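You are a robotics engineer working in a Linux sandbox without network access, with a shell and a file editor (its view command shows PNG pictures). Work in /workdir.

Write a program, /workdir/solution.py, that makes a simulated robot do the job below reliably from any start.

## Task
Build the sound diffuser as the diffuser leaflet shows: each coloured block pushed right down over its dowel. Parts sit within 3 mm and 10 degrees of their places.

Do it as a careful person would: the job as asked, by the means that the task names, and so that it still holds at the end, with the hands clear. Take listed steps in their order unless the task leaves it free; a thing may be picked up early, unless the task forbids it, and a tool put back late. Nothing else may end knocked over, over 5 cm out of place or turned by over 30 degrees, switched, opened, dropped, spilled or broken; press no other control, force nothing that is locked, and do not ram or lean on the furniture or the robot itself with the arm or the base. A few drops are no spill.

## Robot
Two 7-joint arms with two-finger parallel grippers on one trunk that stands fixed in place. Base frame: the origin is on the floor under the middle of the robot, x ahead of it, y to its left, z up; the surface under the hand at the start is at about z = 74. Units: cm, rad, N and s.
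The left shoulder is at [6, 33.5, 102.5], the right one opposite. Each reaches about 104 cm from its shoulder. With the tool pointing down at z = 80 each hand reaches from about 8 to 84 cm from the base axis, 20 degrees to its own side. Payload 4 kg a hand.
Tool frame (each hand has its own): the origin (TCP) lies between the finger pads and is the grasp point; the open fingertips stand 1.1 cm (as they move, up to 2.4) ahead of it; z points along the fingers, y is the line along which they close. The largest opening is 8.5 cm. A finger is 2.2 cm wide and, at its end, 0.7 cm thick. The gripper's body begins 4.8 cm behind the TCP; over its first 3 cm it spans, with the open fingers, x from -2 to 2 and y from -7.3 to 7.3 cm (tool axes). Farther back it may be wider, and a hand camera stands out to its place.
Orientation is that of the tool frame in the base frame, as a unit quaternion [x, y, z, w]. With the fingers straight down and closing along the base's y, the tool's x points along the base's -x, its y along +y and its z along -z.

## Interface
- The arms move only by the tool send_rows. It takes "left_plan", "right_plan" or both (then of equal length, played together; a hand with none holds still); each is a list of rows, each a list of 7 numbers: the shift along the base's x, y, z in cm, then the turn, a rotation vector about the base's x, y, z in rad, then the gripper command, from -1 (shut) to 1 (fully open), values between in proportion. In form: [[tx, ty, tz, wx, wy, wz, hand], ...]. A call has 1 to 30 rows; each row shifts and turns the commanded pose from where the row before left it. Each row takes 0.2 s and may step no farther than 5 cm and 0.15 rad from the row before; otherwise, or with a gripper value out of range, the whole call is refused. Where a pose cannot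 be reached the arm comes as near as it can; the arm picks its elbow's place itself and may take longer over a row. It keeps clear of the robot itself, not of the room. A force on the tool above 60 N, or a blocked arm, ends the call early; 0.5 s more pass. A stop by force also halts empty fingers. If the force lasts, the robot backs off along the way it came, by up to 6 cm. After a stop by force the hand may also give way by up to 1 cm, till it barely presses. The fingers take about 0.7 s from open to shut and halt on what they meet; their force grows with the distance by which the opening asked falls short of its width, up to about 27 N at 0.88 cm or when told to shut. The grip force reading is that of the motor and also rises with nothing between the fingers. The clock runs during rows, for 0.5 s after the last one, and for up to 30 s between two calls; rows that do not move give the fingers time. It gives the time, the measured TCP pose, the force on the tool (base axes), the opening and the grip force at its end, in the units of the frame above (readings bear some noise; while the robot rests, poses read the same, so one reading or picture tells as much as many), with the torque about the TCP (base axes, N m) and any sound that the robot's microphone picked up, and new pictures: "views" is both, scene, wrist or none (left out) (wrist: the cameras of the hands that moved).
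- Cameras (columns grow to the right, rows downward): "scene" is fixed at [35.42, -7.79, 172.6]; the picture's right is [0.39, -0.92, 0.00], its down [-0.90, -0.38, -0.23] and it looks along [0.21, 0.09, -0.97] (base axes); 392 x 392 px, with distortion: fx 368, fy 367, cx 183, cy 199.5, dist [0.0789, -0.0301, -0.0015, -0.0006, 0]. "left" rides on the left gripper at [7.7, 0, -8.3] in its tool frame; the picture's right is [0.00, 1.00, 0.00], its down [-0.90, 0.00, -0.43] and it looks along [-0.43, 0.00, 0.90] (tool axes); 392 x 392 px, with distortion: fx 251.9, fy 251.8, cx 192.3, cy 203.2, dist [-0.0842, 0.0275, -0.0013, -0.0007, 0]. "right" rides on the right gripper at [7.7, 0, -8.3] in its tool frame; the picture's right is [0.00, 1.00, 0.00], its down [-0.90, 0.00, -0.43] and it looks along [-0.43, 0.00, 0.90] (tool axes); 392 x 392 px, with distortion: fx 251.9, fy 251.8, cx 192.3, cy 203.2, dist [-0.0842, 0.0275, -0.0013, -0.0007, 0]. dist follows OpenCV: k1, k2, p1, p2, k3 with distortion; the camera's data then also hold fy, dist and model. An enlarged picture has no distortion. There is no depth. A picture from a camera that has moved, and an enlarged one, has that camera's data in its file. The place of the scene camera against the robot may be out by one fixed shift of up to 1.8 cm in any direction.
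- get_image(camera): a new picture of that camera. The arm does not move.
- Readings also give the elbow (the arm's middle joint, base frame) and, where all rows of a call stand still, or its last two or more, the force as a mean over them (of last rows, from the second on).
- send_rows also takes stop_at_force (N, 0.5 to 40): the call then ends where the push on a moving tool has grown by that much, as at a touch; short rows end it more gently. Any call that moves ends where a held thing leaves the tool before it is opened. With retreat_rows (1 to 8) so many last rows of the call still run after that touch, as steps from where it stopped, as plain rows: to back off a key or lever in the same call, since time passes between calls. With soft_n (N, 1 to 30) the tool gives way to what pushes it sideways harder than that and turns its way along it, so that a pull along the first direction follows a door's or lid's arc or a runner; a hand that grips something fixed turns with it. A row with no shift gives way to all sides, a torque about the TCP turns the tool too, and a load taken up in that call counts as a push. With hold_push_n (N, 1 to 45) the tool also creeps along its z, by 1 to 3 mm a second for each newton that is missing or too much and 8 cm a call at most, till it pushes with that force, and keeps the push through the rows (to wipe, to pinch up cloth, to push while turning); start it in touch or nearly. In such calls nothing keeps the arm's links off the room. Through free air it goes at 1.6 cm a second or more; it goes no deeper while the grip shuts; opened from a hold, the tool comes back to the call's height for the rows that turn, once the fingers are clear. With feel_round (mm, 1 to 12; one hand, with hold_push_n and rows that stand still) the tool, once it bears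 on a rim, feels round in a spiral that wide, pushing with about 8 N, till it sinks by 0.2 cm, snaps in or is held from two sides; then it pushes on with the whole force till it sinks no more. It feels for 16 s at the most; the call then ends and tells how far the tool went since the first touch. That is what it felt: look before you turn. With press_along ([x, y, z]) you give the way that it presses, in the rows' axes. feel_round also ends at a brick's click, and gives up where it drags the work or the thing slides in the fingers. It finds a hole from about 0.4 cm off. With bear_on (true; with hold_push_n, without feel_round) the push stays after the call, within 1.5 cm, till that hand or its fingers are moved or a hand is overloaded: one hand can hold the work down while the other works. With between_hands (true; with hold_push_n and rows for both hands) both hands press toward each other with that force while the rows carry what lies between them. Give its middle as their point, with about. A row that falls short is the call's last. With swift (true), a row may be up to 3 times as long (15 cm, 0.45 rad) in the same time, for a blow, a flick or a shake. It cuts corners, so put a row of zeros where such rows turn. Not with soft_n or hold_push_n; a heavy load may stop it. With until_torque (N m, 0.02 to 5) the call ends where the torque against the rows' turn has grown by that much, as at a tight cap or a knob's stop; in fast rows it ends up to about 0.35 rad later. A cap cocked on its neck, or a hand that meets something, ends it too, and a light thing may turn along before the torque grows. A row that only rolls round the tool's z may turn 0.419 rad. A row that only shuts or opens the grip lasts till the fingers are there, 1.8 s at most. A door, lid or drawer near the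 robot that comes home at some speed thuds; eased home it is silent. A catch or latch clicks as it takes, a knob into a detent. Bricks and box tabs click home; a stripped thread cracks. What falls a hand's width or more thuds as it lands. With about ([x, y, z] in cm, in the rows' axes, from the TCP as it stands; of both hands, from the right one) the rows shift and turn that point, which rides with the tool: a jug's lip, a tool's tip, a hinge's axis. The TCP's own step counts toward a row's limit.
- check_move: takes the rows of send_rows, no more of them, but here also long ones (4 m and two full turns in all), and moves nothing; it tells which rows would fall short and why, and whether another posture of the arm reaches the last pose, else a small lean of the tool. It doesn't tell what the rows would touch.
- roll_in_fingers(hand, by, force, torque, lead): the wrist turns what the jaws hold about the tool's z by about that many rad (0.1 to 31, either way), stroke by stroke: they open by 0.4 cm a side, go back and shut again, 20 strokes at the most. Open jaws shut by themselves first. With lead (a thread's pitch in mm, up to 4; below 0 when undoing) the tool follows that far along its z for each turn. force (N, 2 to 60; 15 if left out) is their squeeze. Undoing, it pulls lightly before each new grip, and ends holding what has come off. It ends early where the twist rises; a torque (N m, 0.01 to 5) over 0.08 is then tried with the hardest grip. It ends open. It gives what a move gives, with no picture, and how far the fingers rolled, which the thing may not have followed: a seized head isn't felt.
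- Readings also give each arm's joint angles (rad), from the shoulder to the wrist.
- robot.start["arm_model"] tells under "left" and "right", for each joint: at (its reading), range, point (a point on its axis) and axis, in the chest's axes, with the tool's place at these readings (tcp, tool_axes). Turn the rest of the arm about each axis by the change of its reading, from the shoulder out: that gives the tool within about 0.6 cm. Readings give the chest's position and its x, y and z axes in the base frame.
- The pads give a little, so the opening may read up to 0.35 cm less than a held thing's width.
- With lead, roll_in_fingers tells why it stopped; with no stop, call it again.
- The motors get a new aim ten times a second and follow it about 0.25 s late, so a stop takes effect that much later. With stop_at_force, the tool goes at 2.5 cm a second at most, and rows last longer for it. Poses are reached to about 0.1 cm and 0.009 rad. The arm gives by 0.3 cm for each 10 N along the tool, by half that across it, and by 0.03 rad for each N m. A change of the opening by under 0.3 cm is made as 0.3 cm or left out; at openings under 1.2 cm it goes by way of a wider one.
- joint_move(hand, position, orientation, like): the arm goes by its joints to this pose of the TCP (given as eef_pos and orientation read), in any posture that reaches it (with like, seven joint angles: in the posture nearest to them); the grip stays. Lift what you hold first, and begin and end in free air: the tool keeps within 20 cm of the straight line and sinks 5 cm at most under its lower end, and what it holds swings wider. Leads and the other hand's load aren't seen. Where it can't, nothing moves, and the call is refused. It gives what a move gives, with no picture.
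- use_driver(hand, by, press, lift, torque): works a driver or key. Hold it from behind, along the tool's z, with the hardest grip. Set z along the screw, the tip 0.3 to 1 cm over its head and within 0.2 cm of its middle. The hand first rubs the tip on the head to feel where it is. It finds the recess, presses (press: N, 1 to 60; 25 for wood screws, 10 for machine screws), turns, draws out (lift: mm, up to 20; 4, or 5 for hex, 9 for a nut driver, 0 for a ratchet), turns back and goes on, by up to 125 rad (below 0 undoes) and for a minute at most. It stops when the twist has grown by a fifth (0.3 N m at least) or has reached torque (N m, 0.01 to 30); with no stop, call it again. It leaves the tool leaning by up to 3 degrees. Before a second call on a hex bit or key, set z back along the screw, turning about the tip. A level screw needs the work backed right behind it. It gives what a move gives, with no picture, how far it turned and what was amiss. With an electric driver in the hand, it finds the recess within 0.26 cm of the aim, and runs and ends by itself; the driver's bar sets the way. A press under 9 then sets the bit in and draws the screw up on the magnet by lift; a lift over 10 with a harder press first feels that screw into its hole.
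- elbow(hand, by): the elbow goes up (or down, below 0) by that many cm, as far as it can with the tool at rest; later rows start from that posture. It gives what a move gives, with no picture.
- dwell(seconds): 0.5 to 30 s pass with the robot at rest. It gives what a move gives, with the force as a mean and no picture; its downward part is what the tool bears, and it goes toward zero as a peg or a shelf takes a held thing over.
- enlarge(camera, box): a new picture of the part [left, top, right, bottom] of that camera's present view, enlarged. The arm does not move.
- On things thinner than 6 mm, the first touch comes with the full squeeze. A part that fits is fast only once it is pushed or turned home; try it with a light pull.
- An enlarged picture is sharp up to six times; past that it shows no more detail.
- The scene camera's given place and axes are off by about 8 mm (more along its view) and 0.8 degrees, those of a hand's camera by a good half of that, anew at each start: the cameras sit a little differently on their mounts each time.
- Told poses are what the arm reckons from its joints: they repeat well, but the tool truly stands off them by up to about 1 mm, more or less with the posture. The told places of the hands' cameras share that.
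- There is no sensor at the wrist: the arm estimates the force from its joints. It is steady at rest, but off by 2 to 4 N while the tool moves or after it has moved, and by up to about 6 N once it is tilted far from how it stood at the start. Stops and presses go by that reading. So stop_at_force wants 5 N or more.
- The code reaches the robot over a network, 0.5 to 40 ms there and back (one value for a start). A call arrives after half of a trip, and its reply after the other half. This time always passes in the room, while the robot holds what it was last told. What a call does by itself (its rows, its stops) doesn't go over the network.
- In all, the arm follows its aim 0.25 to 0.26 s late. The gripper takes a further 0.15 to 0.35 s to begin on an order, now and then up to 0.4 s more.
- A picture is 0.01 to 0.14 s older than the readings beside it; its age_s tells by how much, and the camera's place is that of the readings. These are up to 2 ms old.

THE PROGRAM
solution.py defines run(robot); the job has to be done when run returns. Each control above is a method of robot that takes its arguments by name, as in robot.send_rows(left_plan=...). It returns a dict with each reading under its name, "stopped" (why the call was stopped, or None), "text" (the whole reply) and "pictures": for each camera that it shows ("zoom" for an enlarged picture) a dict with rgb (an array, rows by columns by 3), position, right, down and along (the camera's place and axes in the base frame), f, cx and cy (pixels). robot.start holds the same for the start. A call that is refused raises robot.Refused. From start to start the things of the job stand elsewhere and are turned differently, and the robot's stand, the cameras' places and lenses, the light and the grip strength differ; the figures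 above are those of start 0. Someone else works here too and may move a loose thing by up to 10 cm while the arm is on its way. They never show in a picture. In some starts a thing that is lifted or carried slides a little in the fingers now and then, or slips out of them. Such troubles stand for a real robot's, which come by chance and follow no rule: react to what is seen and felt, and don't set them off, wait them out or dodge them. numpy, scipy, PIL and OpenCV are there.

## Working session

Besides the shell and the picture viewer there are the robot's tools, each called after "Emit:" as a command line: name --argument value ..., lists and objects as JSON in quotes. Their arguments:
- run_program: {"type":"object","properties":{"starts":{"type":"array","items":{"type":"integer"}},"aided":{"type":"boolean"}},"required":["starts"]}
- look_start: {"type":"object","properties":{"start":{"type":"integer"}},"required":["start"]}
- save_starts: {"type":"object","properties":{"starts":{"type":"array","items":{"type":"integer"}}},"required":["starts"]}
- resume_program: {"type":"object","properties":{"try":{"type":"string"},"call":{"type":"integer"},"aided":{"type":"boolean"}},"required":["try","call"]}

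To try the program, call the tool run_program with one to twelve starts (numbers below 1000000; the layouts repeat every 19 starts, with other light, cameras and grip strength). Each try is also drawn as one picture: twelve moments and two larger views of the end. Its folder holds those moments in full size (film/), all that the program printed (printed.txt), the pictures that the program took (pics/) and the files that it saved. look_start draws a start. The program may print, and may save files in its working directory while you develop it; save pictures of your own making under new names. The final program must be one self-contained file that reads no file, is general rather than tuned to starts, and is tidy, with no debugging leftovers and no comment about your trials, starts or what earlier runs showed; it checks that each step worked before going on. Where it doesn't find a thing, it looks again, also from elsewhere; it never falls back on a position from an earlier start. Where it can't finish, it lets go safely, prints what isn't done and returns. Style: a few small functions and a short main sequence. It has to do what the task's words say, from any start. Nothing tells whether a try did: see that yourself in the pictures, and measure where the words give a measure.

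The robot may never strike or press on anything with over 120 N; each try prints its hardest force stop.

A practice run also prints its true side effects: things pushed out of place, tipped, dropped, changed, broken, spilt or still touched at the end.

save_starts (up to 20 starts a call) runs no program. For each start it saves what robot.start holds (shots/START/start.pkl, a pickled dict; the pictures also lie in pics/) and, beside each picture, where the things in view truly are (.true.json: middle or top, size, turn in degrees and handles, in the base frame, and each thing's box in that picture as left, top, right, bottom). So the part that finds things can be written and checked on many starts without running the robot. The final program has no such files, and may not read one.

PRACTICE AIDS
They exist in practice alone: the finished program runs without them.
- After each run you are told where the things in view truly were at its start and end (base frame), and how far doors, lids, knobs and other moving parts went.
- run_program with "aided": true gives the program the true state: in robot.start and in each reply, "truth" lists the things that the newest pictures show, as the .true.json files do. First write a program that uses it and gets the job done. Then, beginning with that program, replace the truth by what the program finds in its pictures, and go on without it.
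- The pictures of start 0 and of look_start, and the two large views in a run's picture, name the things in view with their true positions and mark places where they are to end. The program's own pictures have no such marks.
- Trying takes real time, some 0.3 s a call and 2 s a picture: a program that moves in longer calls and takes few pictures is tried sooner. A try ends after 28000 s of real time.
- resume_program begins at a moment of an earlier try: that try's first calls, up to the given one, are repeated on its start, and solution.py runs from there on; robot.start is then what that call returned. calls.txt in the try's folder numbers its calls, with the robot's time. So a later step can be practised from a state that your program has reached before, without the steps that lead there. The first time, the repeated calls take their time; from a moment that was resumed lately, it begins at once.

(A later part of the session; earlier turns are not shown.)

```bash
cd /workdir; cat src/b_vision.py src/c_things.py
```

```text
# ---------------------------------------------------------------- pictures

def log_colours(rgb):
    """log(R/G), log(B/G) and log(G) of each pixel."""
    logs = np.log(cv2.blur(rgb.astype(np.float32), (3, 3)) + 2)
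    return np.dstack([logs[..., 0] - logs[..., 1], logs[..., 2] - logs[..., 1], logs[..., 1]])


def table_tint(rgb):
    """The colour that the grey table has in this camera."""
    logs = log_colours(rgb)
    return np.median(logs[(logs[..., 2] > 4) & (np.abs(logs[..., :2]) < 0.3).all(2)], 0)


def colour_maps(rgb, tint):
    """For each of COLOURS, how well each pixel suits it (0 to 1)."""
    red, blue, light = np.moveaxis(log_colours(rgb) - tint, 2, 0)
    warmth = red - blue + 0.18 * light      # shade is warmer than light

    def within(value, low, high, soft):
        return np.clip(np.minimum(value - low, high - value) / soft + 0.5, 0, 1)

    return np.float32([
        within(red, 0.1, 0.32 - 0.16 * blue, 0.1) * within(blue, -9, -0.46, 0.16),
        within(red, 0.42, 9, 0.14) * within(red + 0.5 * blue, 0.33, 9, 0.1),
        within(red, -9, -0.2, 0.14) * within(blue, -0.45, 9, 0.1),
        within(red - blue + 0.2 * np.maximum(light, 0), 0.045, 9, 0.08)
        * within(warmth, -0.02, 0.39, 0.12) * within(red, -0.05, 9, 0.08) * within(light, -1.5, 9, 0.2),
        within(warmth, 0.26, 9, 0.1) * within(red, 0.06, 0.42, 0.06) * within(blue, -0.65, 0, 0.1) * within(light, -1.3, 9, 0.2),
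        within(red, -0.15, 0.3, 0.1) * within(blue, -0.4, 0.2, 0.1) * within(light, -9, -0.3, 0.2)])


def edge_maps(rgb, bins=8):
    """For each direction, each pixel's distance from the nearest edge that runs that way."""
    smooth = cv2.GaussianBlur(rgb, (0, 0), 0.9)
    gain = 1000 / (cv2.blur(smooth.mean(2), (5, 5))[..., None] + 80)
    du, dv = (cv2.Sobel(smooth, cv2.CV_32F, *order, scale=1 / 8) * gain for order in ((1, 0), (0, 1)))
    edges = cv2.Canny(du.astype(np.int16), dv.astype(np.int16), 15, 22, L2gradient=True) > 0
    way = (np.arctan2(2 * (du * dv).sum(2), (du * du - dv * dv).sum(2)) + np.pi) / (2 * np.pi) * bins
    return np.array([cv2.distanceTransform(np.uint8(~edges | (np.abs((way - k + bins / 2) % bins - bins / 2) > 1)),
                                           cv2.DIST_L2, 3) for k in range(bins)])


class View:
    """An undistorted picture with its camera's pose."""

    def __init__(self, picture, tint, mount=np.eye(4)):
        self.focal = np.array([picture["f"], picture.get("fy", picture["f"])])
        self.middle = np.array([picture["cx"], picture["cy"]])
        self.size = np.array(picture["rgb"].shape[1::-1])
        lens = np.array([[self.focal[0], 0, self.middle[0]], [0, self.focal[1], self.middle[1]], [0, 0, 1]])
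        warp = cv2.initUndistortRectifyMap(lens, np.array(picture.get("dist", [0] * 5), float), None, lens,
                                           tuple(self.size.tolist()), cv2.CV_32F)
        self.rgb = cv2.remap(np.float32(picture["rgb"]), *warp, cv2.INTER_CUBIC, borderMode=cv2.BORDER_REPLICATE).clip(0, 255)
        self.colours, self.edges = colour_maps(self.rgb, tint), edge_maps(self.rgb)
        axes = Rotation.from_matrix(np.c_[picture["right"], picture["down"], picture["along"]])
        self.pose = frame(picture["position"], axes.as_rotvec()) @ mount
        self.depth = np.full(self.size[::-1], np.inf)

    def moved(self, shift):
        other = copy.copy(self)
        other.pose = shift @ self.pose
        return other

    @property
    def eye(self):
        return self.pose[:3, 3]

    def project(self, points):
        local = (points - self.eye) @ self.pose[:3, :3]
        depth = np.maximum(local[..., 2], 0.1)
        return local[..., :2] / depth[..., None] * self.focal + self.middle, depth

    def rays(self, pixels):
        flat = (pixels - self.middle) / self.focal
        return turned(self.pose, np.concatenate([flat, np.ones_like(flat[..., :1])], -1))

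    def hidden_by(self, boxes):
        """The same view, in which whatever lies behind these boxes counts as unseen."""
        other = copy.copy(self)
        coarse = self.size // 3
        pixels = (grid(np.arange(coarse[1]), np.arange(coarse[0]))[:, ::-1] + 0.5) * self.size / coarse - 0.5
        depth = np.float32(first_hit(self.eye, self.rays(pixels), boxes)).reshape(coarse[::-1])
        depth = cv2.resize(depth, tuple(self.size.tolist()), interpolation=cv2.INTER_NEAREST)
        other.depth = np.minimum(self.depth, cv2.erode(depth, np.ones((5, 5))))
        return other

    def locate(self, points):
        """Row, column and depth of each point, and whether the picture shows it."""
        pixels, depth = self.project(points)
        inside = np.clip(pixels, 2, self.size - 3)
        column, row = np.moveaxis(np.rint(inside).astype(int), -1, 0)
        return row, column, depth, (inside == pixels).all(-1) & (depth < self.depth[row, column] + 0.3)

    def colours_at(self, points):
        row, column, _, shown = self.locate(points)
        return self.colours[:, row, column] * shown

    def light_at(self, points):
        return cv2.remap(np.log(self.rgb.sum(2) + 20), np.float32(self.project(points)[0]), None, cv2.INTER_LINEAR)

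    def frame_round(self, points):
        """The square part of the picture that holds these points, for enlarging."""
        pixels = self.project(points)[0]
        half = min(max(np.ptp(pixels, axis=0).max() * 0.55, 33), self.size.min() / 2)
        middle = np.clip((pixels.min(0) + pixels.max(0)) / 2, half, self.size - half)
        return [int(value) for value in (*(middle - half), *(middle + half))]


# ---------------------------------------------------------------- matching shapes to pictures

# Points on a thing's edges, with the edge's direction, the normals of its two faces and its index
# in COLOURS; then spots on its faces, with their normal and their index in COLOURS.
Shape = namedtuple("Shape", "points ways faces rims spots normals colours")
Match = namedtuple("Match", "pose score seen")


def joined(shapes):
    return Shape(*(np.concatenate(field) for field in zip(*shapes)))


def box_shape(box, colour, spacing):
    points, ways, faces, spots, normals = [], [], [], [], []
    half, axis = box.size / 2, np.eye(3)
    for i, j, k in ((0, 1, 2), (1, 2, 0), (2, 0, 1)):
        count = int(np.ceil(box.size[i] / spacing))
        for a, b in itertools.product((-1, 1), repeat=2):
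            for along in (np.arange(count) * 2 + 1 - count) / max(count, 1):
                points.append((along * axis[i] + a * axis[j] + b * axis[k]) * half)
                ways.append(axis[i])
                faces.append([a * axis[j], b * axis[k]])
            for side in (-1, 1) if half[j] * half[k] else ():
                spots.append((side * axis[i] + 0.55 * (a * axis[j] + b * axis[k])) * half)
                normals.append(side * axis[i])
    points, ways, faces, spots, normals = map(np.array, (points, ways, faces, spots, normals))
    index = COLOURS.index(colour)
    return Shape(placed(box.pose, points), turned(box.pose, ways), turned(box.pose, faces), np.full(len(points), index),
                 placed(box.pose, spots), turned(box.pose, normals), np.full(len(spots), index))


def score_poses(view, shape, poses, slack):
    """For each pose: how well the picture bears it out (0 to 1) and what share of its outline is in view.

    Edges may be off by slack (cm), and by a pixel in any case.
    """
    scores, shares = [], []
    for batch in np.array_split(poses, 1 + len(poses) * len(shape.points) // 150000):
        eye = placed(inverse(batch), view.eye[None])
        facing = np.einsum("nfk,pnk->pnf", shape.faces, eye - shape.points) > 0
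        points = placed(batch, shape.points)
        row, column, depth, shown = view.locate(points)
        shown &= facing.any(2)
        way = view.project(points + 0.05 * turned(batch, shape.ways))[0] - view.project(points)[0]
        bins = np.rint(np.arctan2(way[..., 1], way[..., 0]) / np.pi * len(view.edges)).astype(int) % len(view.edges)
        found = np.exp(-0.5 * (view.edges[bins, row, column] / (1.5 + slack * view.focal[0] / depth)) ** 2)
        sight = unit(eye - shape.points)
        outward = np.cross(shape.ways, sight)
        outward *= np.sign((outward * shape.faces.sum(1)).sum(2, keepdims=True))
        outward = turned(batch, outward) * (slack + 3 * depth / view.focal[0])[..., None]
        inside, outside = (view.colours[(shape.rims, *view.locate(points + side * outward)[:2])] for side in (-1, 1))
        found *= np.where(facing.all(2), 1, (0.5 + 0.5 * inside) * (1 - 0.5 * outside))
        weight = shown * (np.linalg.norm(way, axis=-1) * depth / (0.05 * view.focal[0])).clip(0, 1)
        weight *= np.where(facing.all(2), 0.5, 1)
        outline = (found * weight).sum(1) / (weight.sum(1) + 0.5)
        shares.append(shown.sum(1) / np.maximum(facing.any(2).sum(1), 1))

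        sight = eye - shape.spots
        row, column, _, shown = view.locate(placed(batch, shape.spots))
        weight = shown * ((shape.normals * sight).sum(2) / np.linalg.norm(sight, axis=2)).clip(0, 1)
        colour = (view.colours[shape.colours, row, column] * weight).sum(1) / (weight.sum(1) + 0.01)
        scores.append(outline * (0.2 + 0.8 * colour))
    return np.concatenate(scores), np.concatenate(shares)


def assess(views, shape, poses, slack):
    """score_poses over several views together."""
    scores, shares = np.swapaxes([score_poses(view, shape, poses, slack) for view in views], 0, 1)
    return (scores * shares).sum(0) / (shares.sum(0) + 1e-6), shares.mean(0)


def merit(score, seen):
    return score * np.minimum(1, seen + 0.4)


def search(views, shape, seeds, spread, count=1, axes=np.eye(3), slack=0.6):
    """The best few distinct poses near the seeds; spread is how far off a seed may be."""
    merits, best = merit(*assess(views, shape, seeds, slack)), []
    while len(best) < count and merits.max() > 0.15:
        best.append(seeds[merits.argmax()])
        merits[(distance(seeds, best[-1]) < 3) & (np.abs(seeds[:, :3, 2] @ best[-1][:3, 2]) > 0.85)] = 0
    best = np.array(best or [seeds[0]])
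    for scale in (1, 0.7, 0.4, 0.25, 0.12):
        steps = RANDOM.normal(size=(len(best), 100, 6)) * spread * scale
        steps[:, 0] = 0
        trials = nudged(best[:, None], steps, axes)
        merits = merit(*assess(views, shape, trials.reshape(-1, 4, 4), slack * scale * 0.6))
        best = trials[np.arange(len(best)), merits.reshape(len(best), -1).argmax(1)]
    return best


def nearest_edges(view, pixels, across, reach):
    """How far each pixel is from the best edge across it, and that edge's weight."""
    offsets = np.arange(-reach - 1, reach + 1.01, 0.5)
    along = across[:, ::-1] * [1, -1]
    lines = np.float32(pixels[:, None] + offsets[:, None] * across[:, None])
    profile = sum(cv2.remap(view.rgb, lines + np.float32(side * along[:, None]), None, cv2.INTER_CUBIC)
                  for side in (-1, 0, 1)) / 3
    slope = np.linalg.norm(profile[:, 2:] - profile[:, :-2], axis=2) / (profile.mean((1, 2))[:, None] + 40)
    peaks = (slope[:, 1:-1] >= slope[:, :-2]) & (slope[:, 1:-1] > slope[:, 2:])
    merit = peaks * np.sqrt(slope[:, 1:-1]) * np.exp(-(offsets[2:-2] / reach) ** 2)
    index = merit.argmax(1)
    before, peak, after = (slope[np.arange(len(index)), index + k] for k in range(3))
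    offset = offsets[index + 2] + 0.25 * (before - after) / np.minimum(before - 2 * peak + after, -1e-6)
    return offset.clip(-reach, reach), peaks.any(1) * (peak / 0.05 - 0.3).clip(0, 1)


def edge_errors(view, shape, pose, neighbours, reach):
    """A row for each edge point in view: the offset of the picture's edge, its weight, and its change at the neighbouring poses."""
    points = placed(pose, shape.points)
    facing = ((turned(pose, shape.faces) * (view.eye - points)[:, None]).sum(2) > 0).any(1)
    use = facing & view.locate(points)[3]
    if use.sum() < 6:
        return np.zeros((0, 2 + len(neighbours)))
    pixels = view.project(points[use])[0]
    way = view.project(points[use] + 0.05 * turned(pose, shape.ways[use]))[0] - pixels
    across = unit(way[:, ::-1] * [1, -1])
    changes = ((view.project(placed(neighbours, shape.points[use]))[0] - pixels) * across).sum(2)
    return np.column_stack([*nearest_edges(view, pixels, across, reach), *changes])


def refine(views, shape, start, leeway, axes=np.eye(3), reach=3):
    """Fit a pose to the pictures' edges to a fraction of a pixel, staying about within leeway of start."""
    step = np.zeros(6)
    for width in (reach, reach, 2.5, 2, 1.5, 1.5):
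        pose, neighbours = nudged(start, step, axes), nudged(start, step + 1e-4 * np.eye(6), axes)
        errors = np.concatenate([edge_errors(view, shape, pose, neighbours, width) for view in views])
        offset, weight, slopes, change = errors[:, 0], errors[:, 1], errors[:, 2:] / 1e-4, np.zeros(6)
        for _ in range(4):
            trust = weight / (1 + ((offset - slopes @ change) / (0.3 * width)) ** 2) ** 2
            change = np.linalg.solve(slopes.T * trust @ slopes + np.diag(leeway ** -2.0),
                                     slopes.T * trust @ offset - step / leeway ** 2)
        step += change
    pose = nudged(start, step, axes)
    score, seen = assess(views, shape, pose[None], 0.03)
    return Match(pose, score[0], seen[0])

# ---------------------------------------------------------------- the things on the table

SLIDING = np.array([0.5, 0.5, 0, 0, 0, 0.1])                   # how far off a seed on the table may be
TUMBLING = np.array([0.5, 0.5, 0.5, 0.12, 0.12, 0.12])        # and one in any other pose
RESTING = np.array([1, 1, 0.03, 0.002, 0.002, 0.3])            # leeway of a thing on a level face
LOOSE = np.array([1, 1, 1, 0.3, 0.3, 0.3])
HOLE_CONTRAST = 0.10                                           # the least by which a hole stands out from its face
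END_FOR_END = frame(turn=[np.pi, 0, 0])


class Block:
    """A block; the z axis of its pose runs from the end with the hole to the top."""

    def __init__(self, colour, pose):
        self.colour, self.pose = colour, pose
        self.size = np.array([SIDE, SIDE, HEIGHT[colour]])
        self.ruled_out = set()      # (hand, grip) that the arm cannot do
        self.looked_over = False    # for its hole

    def match_near(self, views, spread=SLIDING, leeway=RESTING, axes=np.eye(3)):
        """Fit the block where it is thought to be, or up to some spreads away if that is clearly better."""
        seeds = nudged(self.pose, np.r_[np.zeros((1, 6)), RANDOM.normal(size=(600, 6))] * spread, axes)
        rough = search(views, ROUGH[self.colour], seeds, spread / 2, axes=axes, slack=0.3)[0]
        still = refine(views, FINE[self.colour], self.pose, leeway, axes, reach=4)
        shifted = refine(views, FINE[self.colour], rough, leeway + spread, axes, reach=4)
        return shifted if shifted.score > still.score + 0.08 else still

    def hole_end(self, view):
        """Whether the view tells that the hole is at the pose's top (1) or bottom (-1); 0 if it shows neither end."""
        middles = np.pad(grid(*[np.linspace(-0.3, 0.3, 7)] * 2), ((0, 0), (0, 1)))
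        for end in (1, -1):
            face = self.pose @ frame(end * self.size[2] / 2 * UP)
            rings = [placed(face, middles[:, None] + radius * spins(16)[:, :3, 0]) for radius in (0.2, 0.62, 1.04)]
            if end * unit(view.eye - face[:3, 3]) @ face[:3, 2] > 0.4 and view.locate(rings[2])[3].all():
                steps = np.diff([view.light_at(ring) for ring in rings], axis=0).reshape(2, -1, 2, 8).mean(2)
                rim, beyond = np.abs(np.median(steps, 2))       # a shadow has no sharp rim
                note("hole", self.colour, end, round(float((rim - beyond).max()), 3), round(end * unit(view.eye - face[:3, 3]) @ face[:3, 2], 2), patch=view.light_at(placed(face, np.pad(grid(*[np.linspace(-1.6, 1.6, 33)] * 2), ((0, 0), (0, 1)))).reshape(33, 33, 3)))
                return end if (rim - beyond).max() > HOLE_CONTRAST else -end
        return 0


ROUGH = {colour: box_shape(Block(colour, np.eye(4)), colour, 1.4) for colour in HEIGHT}
FINE = {colour: box_shape(padded([Block(colour, np.eye(4))], -BEVEL)[0], colour, 0.4) for colour in HEIGHT}


def cell_frame(cell, height=0.0):
    return frame([(cell[0] - 1.5) * PITCH, (cell[1] - 1.5) * PITCH + GRID_Y, height])


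def dowel_shape(cell, eye):
    """The outline that a dowel has from the eye, all in the board's frame."""
    foot = cell_frame(cell)[:3, 3]
    towards = np.arctan2(*(eye - foot)[1::-1])
    angles = towards + np.array([-1.57, -1.57, 1.57, 1.57, -0.6, 0, 0.6, 2.54, 3.14, 3.74])
    outward = np.c_[np.cos(angles), np.sin(angles), 0 * angles]
    points = foot + outward * DOWEL_RADIUS + np.outer([0.3, 0.6, 0.3, 0.6, 0, 0, 0, 1, 1, 1], UP) * DOWEL_HEIGHT
    points[7:] -= 0.08 * outward[7:]
    ways = np.r_[[UP] * 4, np.cross(UP, outward[4:])]
    return Shape(points, ways, np.tile(UP, (10, 2, 1)), np.zeros(10, int), np.zeros((0, 3)), np.zeros((0, 3)), np.zeros(0, int))


class Board:
    """The backboard with the blocks that sit on it."""
    PLATE = Box(frame(-BOARD[2] / 2 * UP), BOARD)
    BARE = np.c_[grid([-8, -4.2, 0, 4.2, 8], [-7.5, -3.5, 0.7, 4.9, 9]), np.zeros(25)]      # spots between the dowels

    def __init__(self):
        self.pose = None
        self.seated = {}        # cell: its block, in the board's frame

    def lay(self, pose):
        """Take the board to lie flat on the table at this pose."""
        self.pose = frame([*pose[:2, 3], TABLE + BOARD[2]], np.arctan2(pose[1, 0], pose[0, 0]) * UP)

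    def boxes(self):
        return [] if self.pose is None else carried(self.pose, [self.PLATE, *self.seated.values()])

    def dowels(self):
        size = np.array([2 * DOWEL_RADIUS, 2 * DOWEL_RADIUS, DOWEL_HEIGHT])
        return [] if self.pose is None else [Box(self.pose @ cell_frame(cell, DOWEL_HEIGHT / 2), size) for cell in CELLS]

    def shape(self, view, pose, spacing):
        """What the view shows of the board if it lies about at this pose."""
        eye = placed(inverse(pose), view.eye[None])[0]
        plate = box_shape(self.PLATE, "wood", spacing)
        parts = [plate._replace(spots=self.BARE, normals=np.tile(UP, (25, 1)), colours=np.full(25, plate.colours[0])),
                 box_shape(Box(frame([0, STRIP_Y, 0]), STRIP), "dark", spacing)]
        parts += [box_shape(block, block.colour, spacing * 1.5) for block in self.seated.values()]
        parts += [dowel_shape(cell, eye) for cell in CELLS if cell not in self.seated and spacing < 1]
        shape = joined(parts)
        edge, spot = (first_hit(eye, points - eye, self.seated.values()) > 0.995 for points in (shape.points, shape.spots))
        edge &= shape.points[:, 2] > -0.01
        return Shape(*(field[edge] for field in shape[:4]), *(field[spot] for field in shape[4:]))

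    def match_near(self, view, guess, off=1.0, leeway=RESTING):
        """Fit the board to a view, from a pose that is good to about off (cm)."""
        spread = np.array([0.5, 0.5, 0.3 * leeway[2], 0, 0, 0.03]) * off
        seeds = nudged(guess, np.r_[np.zeros((1, 6)), RANDOM.normal(size=(300, 6))] * spread)
        rough = search([view], self.shape(view, guess, 0.99), seeds, spread / 2, slack=0.3 * off)[0]
        return refine([view], self.shape(view, rough, 0.4), rough, leeway)

    def candidates(self, view):
        """Rough poses of the board in a view of the whole table, the likeliest first."""
        middles = level_frames(np.arange(28, 88, 1.5), np.arange(-40, 40, 1.5), TABLE + BOARD[2], [0])
        if self.seated:
            middles = middles[distance(middles, self.pose) < 13]
        else:
            probes = np.c_[grid(*[np.linspace(-7, 7, 7)] * 2), np.zeros(49)]
            woody = view.colours_at(placed(middles, probes))[COLOURS.index("wood")].mean(1)
            middles = middles[np.argsort(-woody)[:200]]
        matches = []
        for quarter in range(4):
            yaws = np.radians(90 * quarter + np.arange(-42, 45, 6))
            seeds = (middles[:, None] @ frame(turn=np.outer(yaws, UP))).reshape(-1, 4, 4)
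            shape = self.shape(view, middles[len(middles) // 2] @ frame(turn=yaws[7] * UP), 2.5)
            for rough in search([view], shape, seeds, SLIDING * [1, 1, 0, 0, 0, 0.4], count=2, slack=0.8):
                matches.append(self.match_near(view, rough))
        return [match.pose for match in sorted(matches, key=lambda match: -merit(*match[1:]))]


def coloured_middles(views, colour, heights, things):
    """Free places at these heights where a block would cover a patch of its colour, the likeliest first."""
    middles = grid(np.arange(25, 92, 1.1), np.arange(-50, 50, 1.1), heights)
    probes = middles[:, None] + np.r_[np.eye(3), -np.eye(3)] * 1.1
    found, shown = np.sum([(view.colours_at(probes)[COLOURS.index(colour)], view.locate(probes)[3]) for view in views], (0, 3))
    cover = found / np.maximum(shown, 4 * len(views))
    middles, cover = middles[cover > 0.45], cover[cover > 0.45]
    for box in padded(things, 0.6):
        cover[(np.abs(placed(inverse(box.pose), middles)) < box.size / 2).all(1)] = 0
    order = np.argsort(-cover * RANDOM.uniform(0.9, 1, len(cover)))
    return frame(middles[order[cover[order] > 0]])


def attitudes(leans, rolls):
    """Turns of a block: its axis leaning by these angles in all directions, rolled by these angles."""
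    return np.array([frame(turn=yaw * UP) @ frame(turn=[0, lean, 0]) @ frame(turn=roll * UP)
                     for lean in leans for roll in rolls
                     for yaw in np.linspace(0, 2 * np.pi, 1 + int(21 * np.sin(lean)), endpoint=False)])


def block_matches(views, colour, things, tumbled):
    """Matches for blocks of a colour that stand or lie on the table, or that have tumbled into any pose."""
    quarter = np.radians(np.arange(0, 90, 15))
    kinds = [([TABLE + HEIGHT[colour] / 2], attitudes([0], quarter), SLIDING, RESTING, 600),
             ([TABLE + SIDE / 2], attitudes([np.pi / 2], [0]), SLIDING, RESTING, 600)]
    if tumbled:
        kinds.append((np.arange(76, 91, 1.2), attitudes(np.radians([0, 18, 36, 54, 72, 90]), quarter[::2]), TUMBLING, LOOSE, 160))
    matches = []
    for heights, turns, spread, leeway, most in kinds:
        seeds = (coloured_middles(views, colour, heights, things)[:most, None] @ turns).reshape(-1, 4, 4)
        for pose in search(views, ROUGH[colour], seeds, spread, count=12) if len(seeds) else ():
            match = refine(views, FINE[colour], pose, leeway, reach=4)
            matches.append(match._replace(score=match.score - 0.08 * (leeway is LOOSE)))
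    return sorted(matches, key=lambda match: -merit(*match[1:]))


def plan_spots():
    """Spots in the leaflet's drawing: nine in each cell, and some on the FRONT label."""
    cells = (np.array(CELLS)[:, None] - 1.5 + grid(*[(-0.3, 0, 0.3)] * 2)).reshape(-1, 2)
    label = grid(np.linspace(-1.5, 1.5, 7), [(STRIP_Y - GRID_Y) / PITCH])
    return np.pad(np.r_[cells, label] * PLAN_PITCH, ((0, 0), (0, 1)))


def read_plan(view, near=None):
    """The pose of the leaflet's FROM ABOVE drawing, its colour for each cell, and how sure that is."""
    lean = frame(turn=-np.pi / 2 * UP) @ frame(turn=[LEAFLET_LEAN, 0, 0])
    spots = plan_spots()

    def read(poses):
        found = view.colours_at(placed(poses, spots))
        cells = found[:4, :, :144].reshape(4, len(poses), 16, 9).mean(3)
        fours = np.sort(cells, 2)[..., -4:].mean((0, 2))
        return cells, fours + 0.1 * found[COLOURS.index("dark"), :, 144:].mean(1)

    if near is None:
        poses = level_frames(np.arange(60, 110, 0.8), np.arange(-45, 35, 0.8), PLAN_Z, [0]) @ lean
        poses = poses[view.colours_at(placed(poses, spots[4:144:9]))[:3].max(2).min(0) > 0.5]
        poses = np.concatenate([nudged(poses, np.r_[np.zeros(5), yaw]) for yaw in np.radians(np.arange(-24, 25, 8))])
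        if not len(poses):
            return None, {}, 0.0
        near = poses[read(poses)[1].argmax()]
    for scale in (1, 0.6, 0.3, 0.2):
        steps = RANDOM.normal(size=(300, 6)) * SLIDING * scale
        near = nudged(near, steps[np.argsort(-read(nudged(near, steps))[1])[:8]].mean(0))
    cells = read(near[None])[0][:, 0]
    plan = {cell: COLOURS[index] for cell, index in zip(CELLS, cells.argmax(0))}
    even = all(list(plan.values()).count(colour) == 4 for colour in HEIGHT)
    return near, plan, even * np.diff(np.sort(cells, 0)[-2:], axis=0).min()


def stand_boxes(drawing):
    """The leaflet and its stand, from the pose of its drawing."""
    level = drawing @ frame(turn=[-LEAFLET_LEAN, 0, 0])
    return carried(drawing, [span([-34.5, -7.5, -3], [9.5, 24.5, 0.2])]) + \
        carried(level, [span([-35.5, -4.4, TABLE - PLAN_Z], [10.5, 16, -6.5])])
```

```bash
cd /workdir; cat src/d_arm.py
```

```text
# ---------------------------------------------------------------- the arms

SHOULDER = np.array([6, 33.5, 102.5])
UPPER_ARM, FOREARM, WRIST, ELBOW_OUT = 42.1, 31.4, 30.95, np.radians(33)
WIDE, OPEN, SHUT = 8.5, 5.15, 0.0               # openings: to look, to go round a block, to hold it
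FINGERTIP = 2.25                                # ahead of the TCP while a block is held
TRAVEL_Z, SAFE_Z = 90.0, 99.0                   # an empty hand clears any block, and any two on top of each other
HOME_JOINTS = [-0.9, 0.1, -0.6, 1.85, 0.05, 1.2, 2.5]


def tool_frame(position, heading, tilt=0.0):
    """Fingers down, leaning by tilt towards the heading, which is the way the hand camera looks."""
    return frame(position, heading * UP) @ frame(turn=[0, np.pi - tilt, 0])


def hand_boxes(opening):
    """Fingers, palm, wrist, camera and wrist housing, in the tool frame."""
    tip, half = np.interp(opening, [SHUT, SIDE, 5.4, WIDE], [2.4, FINGERTIP, 2.0, 1.1]), max(opening, 1.5) / 2
    links = ((1.1, 0.8, 0, 1), (1.1, 1.5, 1, 3.8), (2, 3.1, 3.8, 9))
    fingers = [span([-width, side * half, tip - start], [width, side * (half + thickness), tip - end])
               for side in (-1, 1) for width, thickness, start, end in links]
    return fingers + [span([-2, -6.6, -10], [2, 6.6, -4.8]), span([-5.5, -4.5, -35], [4.5, 4.5, -7]),
                      span([4, -1.7, -12], [10.5, 1.7, -7.3]), span([3.5, -5.3, -17], [8.5, 5.3, -13.5])]


class Hand:
    """One arm with its gripper and camera."""

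    def __init__(self, robot, side):
        self.robot, self.side, self.sign = robot, side, 1 if side == "left" else -1
        self.shoulder = SHOULDER * [1, self.sign, 1]
        self.home = tool_frame([36, self.sign * 42, 103], self.sign * 0.9)
        self.tint = table_tint(robot.start["pictures"][side]["rgb"])
        self.mount = np.eye(4)                              # the camera's true pose in its told one
        self.opening, self.load = WIDE, None                # the load is a block in the tool frame
        self.read(robot.start)
        self.aim = self.pose

    def read(self, reply):
        turn = Rotation.from_quat(reply[f"{self.side}_orientation"]).as_rotvec()
        self.pose = frame(reply[f"{self.side}_eef_pos"], turn)
        self.gripping = abs(reply[f"{self.side}_opening"] - SIDE) < 0.4 and reply[f"{self.side}_grasp_force"] > 8

    def unwind(self):
        """Go home by the joints, into the posture that leaves the wrist room to turn."""
        turn = Rotation.from_matrix(self.home[:3, :3]).as_quat()
        self.read(self.robot.joint_move(hand=self.side, position=self.home[:3, 3].tolist(), orientation=turn.tolist(), like=HOME_JOINTS))
        self.aim = self.pose

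    def boxes(self):
        return [*hand_boxes(SIDE), self.load] if self.load else hand_boxes(self.opening)

    def strain(self, poses):
        """How awkward each pose is for the arm; infinite where it is out of reach."""
        line = poses[..., :3, 3] - WRIST * poses[..., :3, 2] - self.shoulder
        length, way = np.linalg.norm(line, axis=-1, keepdims=True), unit(line)
        sideways = unit(np.cross(UP, way))
        out = np.cos(ELBOW_OUT) * np.cross(way, sideways) + self.sign * np.sin(ELBOW_OUT) * sideways
        along = (UPPER_ARM ** 2 - FOREARM ** 2 + length ** 2) / (2 * length)
        forearm = unit(line - along * way - np.sqrt(np.maximum(UPPER_ARM ** 2 - along ** 2, 0)) * out)
        x, y, z = np.moveaxis(np.einsum("...k,...kj->...j", forearm, poses[..., :3, :3]), -1, 0)
        length, bend, roll = length[..., 0], np.arccos(z.clip(-1, 1)), np.arctan2(-self.sign * y, -x) % (2 * np.pi)
        reached = (30 < length) & (length < 71.8) & (0.4 < bend) & (bend < 1.95) & (0.2 < roll) & (roll < 4.6)
        return np.where(reached, (np.maximum(length - 66, 0) / 5) ** 2 + ((roll - 1.2) / 2) ** 2, np.inf)

    def between(self, start, goal, pace):
        """Poses on the straight way to the goal, turning the way round that the wrist allows."""
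        headings = self.sign * ((self.sign * np.arctan2(-np.r_[start[0, 1], goal[0, 1]], np.r_[start[1, 1], goal[1, 1]])
                                 + 1.3) % (2 * np.pi) - 1.3)
        first, last = frame(turn=np.outer(-headings, UP)) @ [start, goal]
        lean, swing = step_between(first, last)[3:], headings[1] - headings[0]
        count = int(max(distance(start, goal), 32 * np.hypot(swing, np.linalg.norm(lean))) / pace) + 1
        share = np.arange(1, count + 1)[:, None] / count
        poses = frame(turn=(headings[0] + share * swing) * UP) @ frame(turn=share * lean) @ first
        poses[:, :3, 3] = start[:3, 3] + share * (goal - start)[:3, 3]
        return poses

    def rows(self, poses):
        grip = float(np.interp(self.opening, [SHUT, 4.3, 5.42, 6.44, WIDE], [-1, 0, 0.27, 0.5, 1]))
        return [[*step_between(a, b).tolist(), grip] for a, b in zip([self.aim, *poses], poses)]

    def can_reach(self, goals):
        poses = np.concatenate([self.between(a, b, 25) for a, b in zip([self.aim, *goals], goals)])
        return "every row is in reach" in self.robot.check_move(**{f"{self.side}_plan": self.rows(poses[:30])})["text"]

    def send(self, poses, **options):
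        """Drive through the poses and keep track of the commanded one; gives the last reply."""
        for first in range(0, len(poses), 30):
            part = poses[first:first + 30]
            reply = self.robot.send_rows(**{f"{self.side}_plan": self.rows(part)}, **options)
            self.read(reply)
            self.aim = self.commanded(part, reply["stopped"])
            if self.load and not self.gripping:
                lost, self.load = self.load, None
                raise Trouble(f"the {lost.colour} block slipped out of the fingers")
            if reply["stopped"]:
                break
        return reply

    def commanded(self, poses, stopped):
        if not stopped:
            return nudged(poses[-1], 0.15 * step_between(poses[-1], self.pose))
        if "on the row's line" not in stopped:
            return self.pose
        line = (poses[-1] - self.aim)[:3, 3]
        share = line @ (self.pose - self.aim)[:3, 3] / (line @ line + 1e-9)
        return nudged(self.aim, share * step_between(self.aim, poses[-1]))

    def move(self, goal):
        reply = self.send(self.between(self.aim, goal, 2.5 if self.load else 4.5))
        if reply["stopped"] or distance(self.pose, goal) > 1:
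            self.aim = self.pose
            raise Trouble(f"the {self.side} hand did not get where it should: {reply['stopped']}")

    def travel(self, goal, obstacles, floor=TRAVEL_Z):
        """Rise, then go across to the goal or above it, as low as the obstacles allow."""
        for height in np.arange(floor, 116, 1.2):
            start, end = at_least(self.aim, height), at_least(goal, height)
            if all(clear(carried(pose, self.boxes()), obstacles, 0.8) for pose in self.between(start, end, 2.0)[::-1]):
                if distance(start, self.aim) > 0.3:
                    self.move(start)
                return self.move(end)
        raise Trouble(f"the {self.side} hand has no clear way")

    def lower(self, goal):
        """Go gently to the goal or a first touch; gives how far above the goal that ends."""
        self.send(self.between(self.aim, goal, 0.3), stop_at_force=6)
        return self.pose[2, 3] - goal[2, 3]

    def feel_for_dowel(self):
        self.send([self.aim] * 2, hold_push_n=10, feel_round=4, press_along=[0, 0, -1])

    def set_fingers(self, opening):
        self.opening, self.load = opening, None
        self.send([self.aim] * 5)

    def look(self):
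        """A view from the hand camera, with the hand at rest."""
        reply = self.send([self.aim], views="wrist")
        view = View(reply["pictures"][self.side], self.tint, self.mount)
        return view.hidden_by(carried(self.pose, hand_boxes(SIDE if self.load else self.opening)))

    def viewpoint(self, spot, swing, height, aslant, obstacles):
        """A pose that shows the spot from that far above, turned outwards by swing; None if there is none."""
        outward = unit((spot - self.shoulder) * [1, 1, 0])
        heading = np.arctan2(outward[1], outward[0]) + self.sign * swing
        for lean in np.radians([0, 10, 20, 30, 40]):
            turn = np.cross(lean * outward - aslant, UP)
            pose = frame(spot, turn) @ tool_frame(height / np.cos(np.linalg.norm(turn)) * UP, heading)
            if self.strain(pose) < 3.5 and clear(carried(pose, hand_boxes(WIDE)), obstacles, 2) and self.can_reach([pose]):
                return pose
        return None
```

```bash
cd /workdir; sed -n 1,290p src/e_job.py
```

```text
# ---------------------------------------------------------------- knowing where things are

TABLE_TOP = span([0, -100, TABLE - 5], [130, 100, TABLE])


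class Bench:
    """The two hands and all that is known of the things on the table."""

    def __init__(self, robot):
        self.robot = robot
        self.hands = [Hand(robot, side) for side in ("left", "right")]
        self.tint = table_tint(robot.start["pictures"]["scene"]["rgb"])
        self.shift, self.ready = np.eye(4), False       # the shift makes the scene camera agree with the hands
        self.board, self.loose, self.stand, self.plan = Board(), [], [], {}
        self.move, self.mishap = None, None             # the move under way, and where the last one went wrong

    def things(self, without=None):
        return [*self.stand, *self.board.boxes(), *(block for block in self.loose if block is not without)]

    def obstacles(self):
        return [TABLE_TOP, *self.board.boxes(), *self.board.dowels(), *padded(self.stand + self.loose, 0.5)]

    def empty_cells(self, colour):
        return [cell for cell in CELLS if self.plan[cell] == colour and cell not in self.board.seated]

    def due_cells(self):
        """The empty cells of the colour whose turn it is."""
        return next(filter(None, map(self.empty_cells, HEIGHT)), [])

    def lacking(self, colour):
        return 4 - sum(block.colour == colour for block in [*self.loose, *self.board.seated.values()])

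    def admit(self, block):
        """Take note of a loose block if one of its colour is missing and there is room for it."""
        if self.lacking(block.colour) and clear([block], [TABLE_TOP, *self.things()], -0.7):
            self.loose.append(block)

    def park(self, but=None):
        for hand in self.hands:
            if hand is not but and distance(hand.aim, hand.home) > 2:
                hand.travel(hand.home, self.obstacles())

    def scene_view(self, around=None):
        """The scene camera's view, or the enlarged part of it round some points."""
        view = View(self.robot.get_image(camera="scene")["pictures"]["scene"], self.tint).moved(self.shift)
        if around is not None:
            zoom = self.robot.enlarge(camera="scene", box=view.frame_round(around))
            view = View(zoom["pictures"]["zoom"], self.tint).moved(self.shift)
        return view.hidden_by([box for hand in self.hands for box in carried(hand.pose, hand.boxes())])

    def views_of(self, spot, hands=None, height=SAFE_Z - TABLE, aslant=0):
        """Hand-camera views of a spot from one side after another, by the nearer hand first."""
        hands = hands or sorted(self.hands, key=lambda hand: np.linalg.norm(spot - hand.shoulder))
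        for hand, swing in itertools.product(hands, (0.5, 1.5, 2.5, 3.5)):
            self.park(but=hand)
            pose = hand.viewpoint(spot, swing, height, aslant, self.obstacles())
            if pose is not None:
                hand.opening = WIDE
                with suppress(Trouble):
                    hand.travel(pose, self.obstacles())
                yield hand.look()


def leaflet_views(bench):
    """Views of the leaflet: the scene camera's, enlarged if it finds the drawing, then those of the hands."""
    view = bench.scene_view()
    drawing = read_plan(view)[0]
    if drawing is not None:
        yield bench.scene_view(placed(drawing, plan_spots() * 2))
    yield view
    for hand in bench.hands:
        hand.travel(tool_frame([48, hand.sign * 15, 104], -hand.sign * 0.2, 0.6), bench.obstacles())
        yield hand.look()
        bench.park()


def read_leaflet(bench):
    for view in leaflet_views(bench):
        drawing, plan, sure = read_plan(view)
        note("plan", round(float(sure), 2), "".join(plan[c][0] for c in plan), None if drawing is None else drawing[:3, 3].round(1))
        if sure > 0.3:
            bench.plan, bench.stand = plan, stand_boxes(drawing)
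            return
    raise Trouble("the leaflet's plan cannot be read")


def spot_board(bench):
    """Find the board with the scene camera."""
    bench.park()
    rough = bench.board.candidates(bench.scene_view().hidden_by(bench.stand))[0]
    zoom = bench.scene_view(corners(Box(rough, BOARD + [4, 4, 12])))
    match = bench.board.match_near(zoom, rough, 1.0, np.array([2, 2, 1, 0.005, 0.005, 0.3]))
    note("scene board", match=match)
    bench.board.lay(rough)
    return match.pose


def calibrate(bench, hand):
    """Find how the hand's camera truly sits, from views of the board from several sides."""
    board, sights, hand.mount = bench.board, [], np.eye(4)
    for view in bench.views_of(board.pose[:3, 3], [hand], height=16):
        match = board.match_near(view, board.pose, 2.5, LOOSE)
        note("calibrate", hand.side, match=match)
        if match.score > 0.5:
            sights.append((view.pose, inverse(view.pose) @ match.pose))
            board.lay(match.pose)
    if len(sights) < 2:
        raise Trouble(f"the {hand.side} camera does not show the board")

    def poses(x):
        return frame(x[:3], x[3:6]), nudged(board.pose, np.r_[x[6:8], 0, 0, 0, x[8]])

    def misfit(x):
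        mount, pose = poses(x)
        errors = [step_between(camera @ mount @ sight, pose) / [0.05, 0.05, 0.07, 0.004, 0.004, 0.002] for camera, sight in sights]
        return np.r_[np.ravel(errors), x[:3] / 0.4, x[3:6] / 0.008]

    fit = least_squares(misfit, np.zeros(9), loss="soft_l1")
    note("mount", fit.x[:6].round(4).tolist(), np.abs(fit.fun).max().round(1), fit.fun.std().round(2))
    if np.abs(fit.fun).max() > 8:
        raise Trouble(f"the {hand.side} camera's views of the board disagree")
    hand.mount, board.pose = poses(fit.x)


def set_up(bench):
    """Read the plan and bring the three cameras into agreement."""
    for hand in bench.hands:
        with suppress(bench.robot.Refused):
            hand.unwind()
    read_leaflet(bench)
    told = spot_board(bench)
    for hand in bench.hands:
        calibrate(bench, hand)
    bench.shift = bench.board.pose @ inverse(told)
    bench.stand, bench.ready = carried(bench.shift, bench.stand), True


def track_board(bench, view, off=1.0, least=0.6):
    """Correct the board's pose from a view; tells whether the view shows it. A fuller board matches less well."""
    match = bench.board.match_near(view.hidden_by(bench.loose), bench.board.pose, off)
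    note("board", step_between(bench.board.pose, match.pose)[[0, 1, 5]].round(3), match=match)
    shown = match.score > least * (1 - len(bench.board.seated) / 32)
    if shown:
        bench.board.lay(match.pose)
    return shown


def check_cell(bench, views, cell):
    """Take note of whether the cell's block sits right down on the board, if the views show that."""
    board, before = bench.board, bench.board.seated.pop(cell, None)
    block = Block(bench.plan[cell], seats(bench, cell)[0])
    match = block.match_near([view.hidden_by(bench.things()) for view in views],
                             np.array([0.1, 0.1, 0.6, 0.01, 0.01, 0.02]), np.array([0.2, 0.2, 0.2, 0.005, 0.005, 0.05]))
    note("cell", cell, step_between(block.pose, match.pose).round(3), match=match)
    if before and (match.seen < 0.4 or match.score > 0.3 and distance(match.pose, block.pose) < 0.6):
        board.seated[cell] = before
    elif match.score > 0.5 and match.seen > 0.2 and distance(match.pose, block.pose) < 0.35:
        board.seated[cell] = Block(block.colour, inverse(board.pose) @ match.pose)


def recheck_blocks(bench, views, spot):
    """Correct the poses of the loose blocks round a spot; gives the scores of those in plain view."""
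    scores = {}
    for block in bench.loose:
        if np.linalg.norm((block.pose[:3, 3] - spot)[:2]) < 15:
            match = block.match_near([view.hidden_by(bench.things(without=block)) for view in views])
            note("recheck", block.colour, step_between(block.pose, match.pose)[[0, 1, 5]].round(2), match=match)
            if match.seen > 0.55:
                scores[block] = match.score
                block.pose = match.pose if match.score > 0.4 else block.pose
    return scores


def add_blocks(bench, views, tumbled):
    """Take note of the missing blocks that the views show."""
    for colour in filter(bench.lacking, HEIGHT):
        things = bench.things()
        for match in block_matches([view.hidden_by(things) for view in views], colour, things, tumbled):
            if match.score > 0.4 and match.seen > 0.3 and clear([Block(colour, match.pose)], [TABLE_TOP, *bench.things()], -0.7):
                note("found", colour, f"lean {np.degrees(np.arccos(match.pose[2, 2].clip(-1, 1))):.0f}", match=match)
            if match.score > 0.52 and match.seen > 0.4:
                bench.admit(Block(colour, match.pose))


def survey(bench, spot, cells):
    """Look at a part of the table from all sides, and put right what is known of it and of these cells."""
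    views = list(itertools.islice(bench.views_of(np.r_[spot[:2], TABLE]), 4))
    if not views:
        return
    for cell in cells:
        check_cell(bench, views, cell)
    doubtful = {block: score for block, score in recheck_blocks(bench, views, spot).items() if score < 0.7}
    bench.loose = [block for block in bench.loose if block not in doubtful]
    add_blocks(bench, views, tumbled=True)
    for block, score in doubtful.items():
        if score > 0.3:
            bench.admit(block)


def look_for_hole(bench, block):
    """Look at an end of a fallen block, and turn its pose end for end if the hole is at the other one."""
    axis, things, block.looked_over = block.pose[:3, 2], bench.things(without=block), True
    for end in sorted((axis, -axis), key=lambda end: end[0] - 2 * end[2]):
        for view in bench.views_of(block.pose[:3, 3] + end * block.size[2] / 2, height=16, aslant=0.55 * end):
            match = block.match_near([view.hidden_by(things)], TUMBLING * 0.3, LOOSE * 0.1)
            note("end", block.colour, match=match)
            hole = match.score > 0.5 and Block(block.colour, match.pose).hole_end(view.hidden_by(things))
            if hole == 1:
                block.pose = block.pose @ END_FOR_END
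            if hole:
                return


def take_stock(bench):
    """Find the board and every loose block afresh, looking closely where the last move went wrong."""
    bench.loose = []
    spot_board(bench)
    if not any(track_board(bench, view, 2.0, 0.4) for view in bench.views_of(bench.board.pose[:3, 3])):
        raise Trouble("the board is not where the scene camera showed it")
    bench.park()
    add_blocks(bench, [bench.scene_view()], tumbled=False)
    if bench.mishap is not None:
        survey(bench, bench.mishap, bench.due_cells())
    for spot in [bench.board.pose[:3, 3], *grid([45, 70], [0, -25, 25])]:
        if any(map(bench.lacking, HEIGHT)):
            survey(bench, spot, bench.due_cells())
    for block in bench.loose:
        if abs(block.pose[2, 2]) < 0.9:
            look_for_hole(bench, block)


# ---------------------------------------------------------------- choosing a move

MARGIN = 0.35       # the least room between a hand and a loose block


class Move(namedtuple("Move", "cost hand block grip goal cell blockers")):
    """A hand takes a block by one of its GRIPS to a goal, in a cell or on the table; blockers are in the way."""

    @property
    def hold(self):
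        return GRIPS[self.block.colour][self.grip]


def grips(colour):
    """Tool poses on a block, in its frame: on either end, the fingertips just under 2 cm deep, and across its middle."""
    tilts = np.radians([0, 10, 20, 30, 45, 55, 65, 80])
    holds = [(HEIGHT[colour] / 2 - 0.9, tilt) for tilt in np.r_[tilts, -tilts[1:]]] + [(0, np.pi / 2), (0, -np.pi / 2)]
    tops = np.array([tool_frame(height * UP, quarter * np.pi / 2, tilt) @ frame((1.05 - abs(np.sin(tilt)) - FINGERTIP) * UP)
                     for quarter in range(4) for height, tilt in holds])
    return np.concatenate([tops, END_FOR_END @ tops])


GRIPS = {colour: grips(colour) for colour in HEIGHT}


def effort(hand, poses):
    """How little the hand likes to work at each pose and above it."""
    lean, cost = np.arccos(-poses[..., 2, 2].clip(-1, 1)), np.full(poses.shape[:-2], np.inf)
    fit = (lean < 1.2) & (np.abs(poses[..., 2, 1]) < 0.72)
    poses = poses[fit]
    cost[fit] = hand.strain(poses) + hand.strain(raised(poses, 12)) + (lean[fit] / 0.35) ** 2 + 10 * poses[:, 2, 1] ** 2 \
        + np.where(lowest(poses, hand_boxes(OPEN)) > TABLE + 0.15, 0, np.inf)
    return cost


def crowding(room):
    return 6 * (room < MARGIN).sum() + 2 * (1.5 - room).clip(0, 1).sum()


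def best_move(bench, block, goals, cell=None, later=0):
    """The easiest way to bring a block to one of the goals, given what each would cost later."""
    holds, others = GRIPS[block.colour], [other for other in bench.loose if other is not block]
    body, fixed = hand_boxes(OPEN), [*padded(bench.stand, 0.5), *bench.board.boxes(), *bench.board.dowels()]
    picks, places = block.pose @ holds, goals[:, None] @ holds
    costs = np.array([effort(hand, picks) + effort(hand, places) + distance(picks, places) / 30 + np.c_[later]
                      + 0.5 * (distance(hand.aim, hand.home) < 2) for hand in bench.hands])
    for hand, grip in block.ruled_out:
        costs[bench.hands.index(hand), :, grip] = np.inf
    for grip in np.flatnonzero(np.isfinite(costs).any((0, 1))):
        taking = carried(picks[grip], body)
        costs[..., grip] += crowding(gaps(taking, others)) if clear(taking, fixed + [block], 0.15) else np.inf
    best = Move(200, None, block, None, None, cell, [])
    for side, goal, grip in zip(*np.unravel_index(np.argsort(costs, axis=None)[:1000], costs.shape)):
        if costs[side, goal, grip] < best.cost and clear(carried(places[goal, grip], body), fixed, 0.15):
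            room = gaps([*carried(places[goal, grip], body), Block(block.colour, goals[goal])], others)
            cost = costs[side, goal, grip] + crowding(room)
            if cost < best.cost:
```

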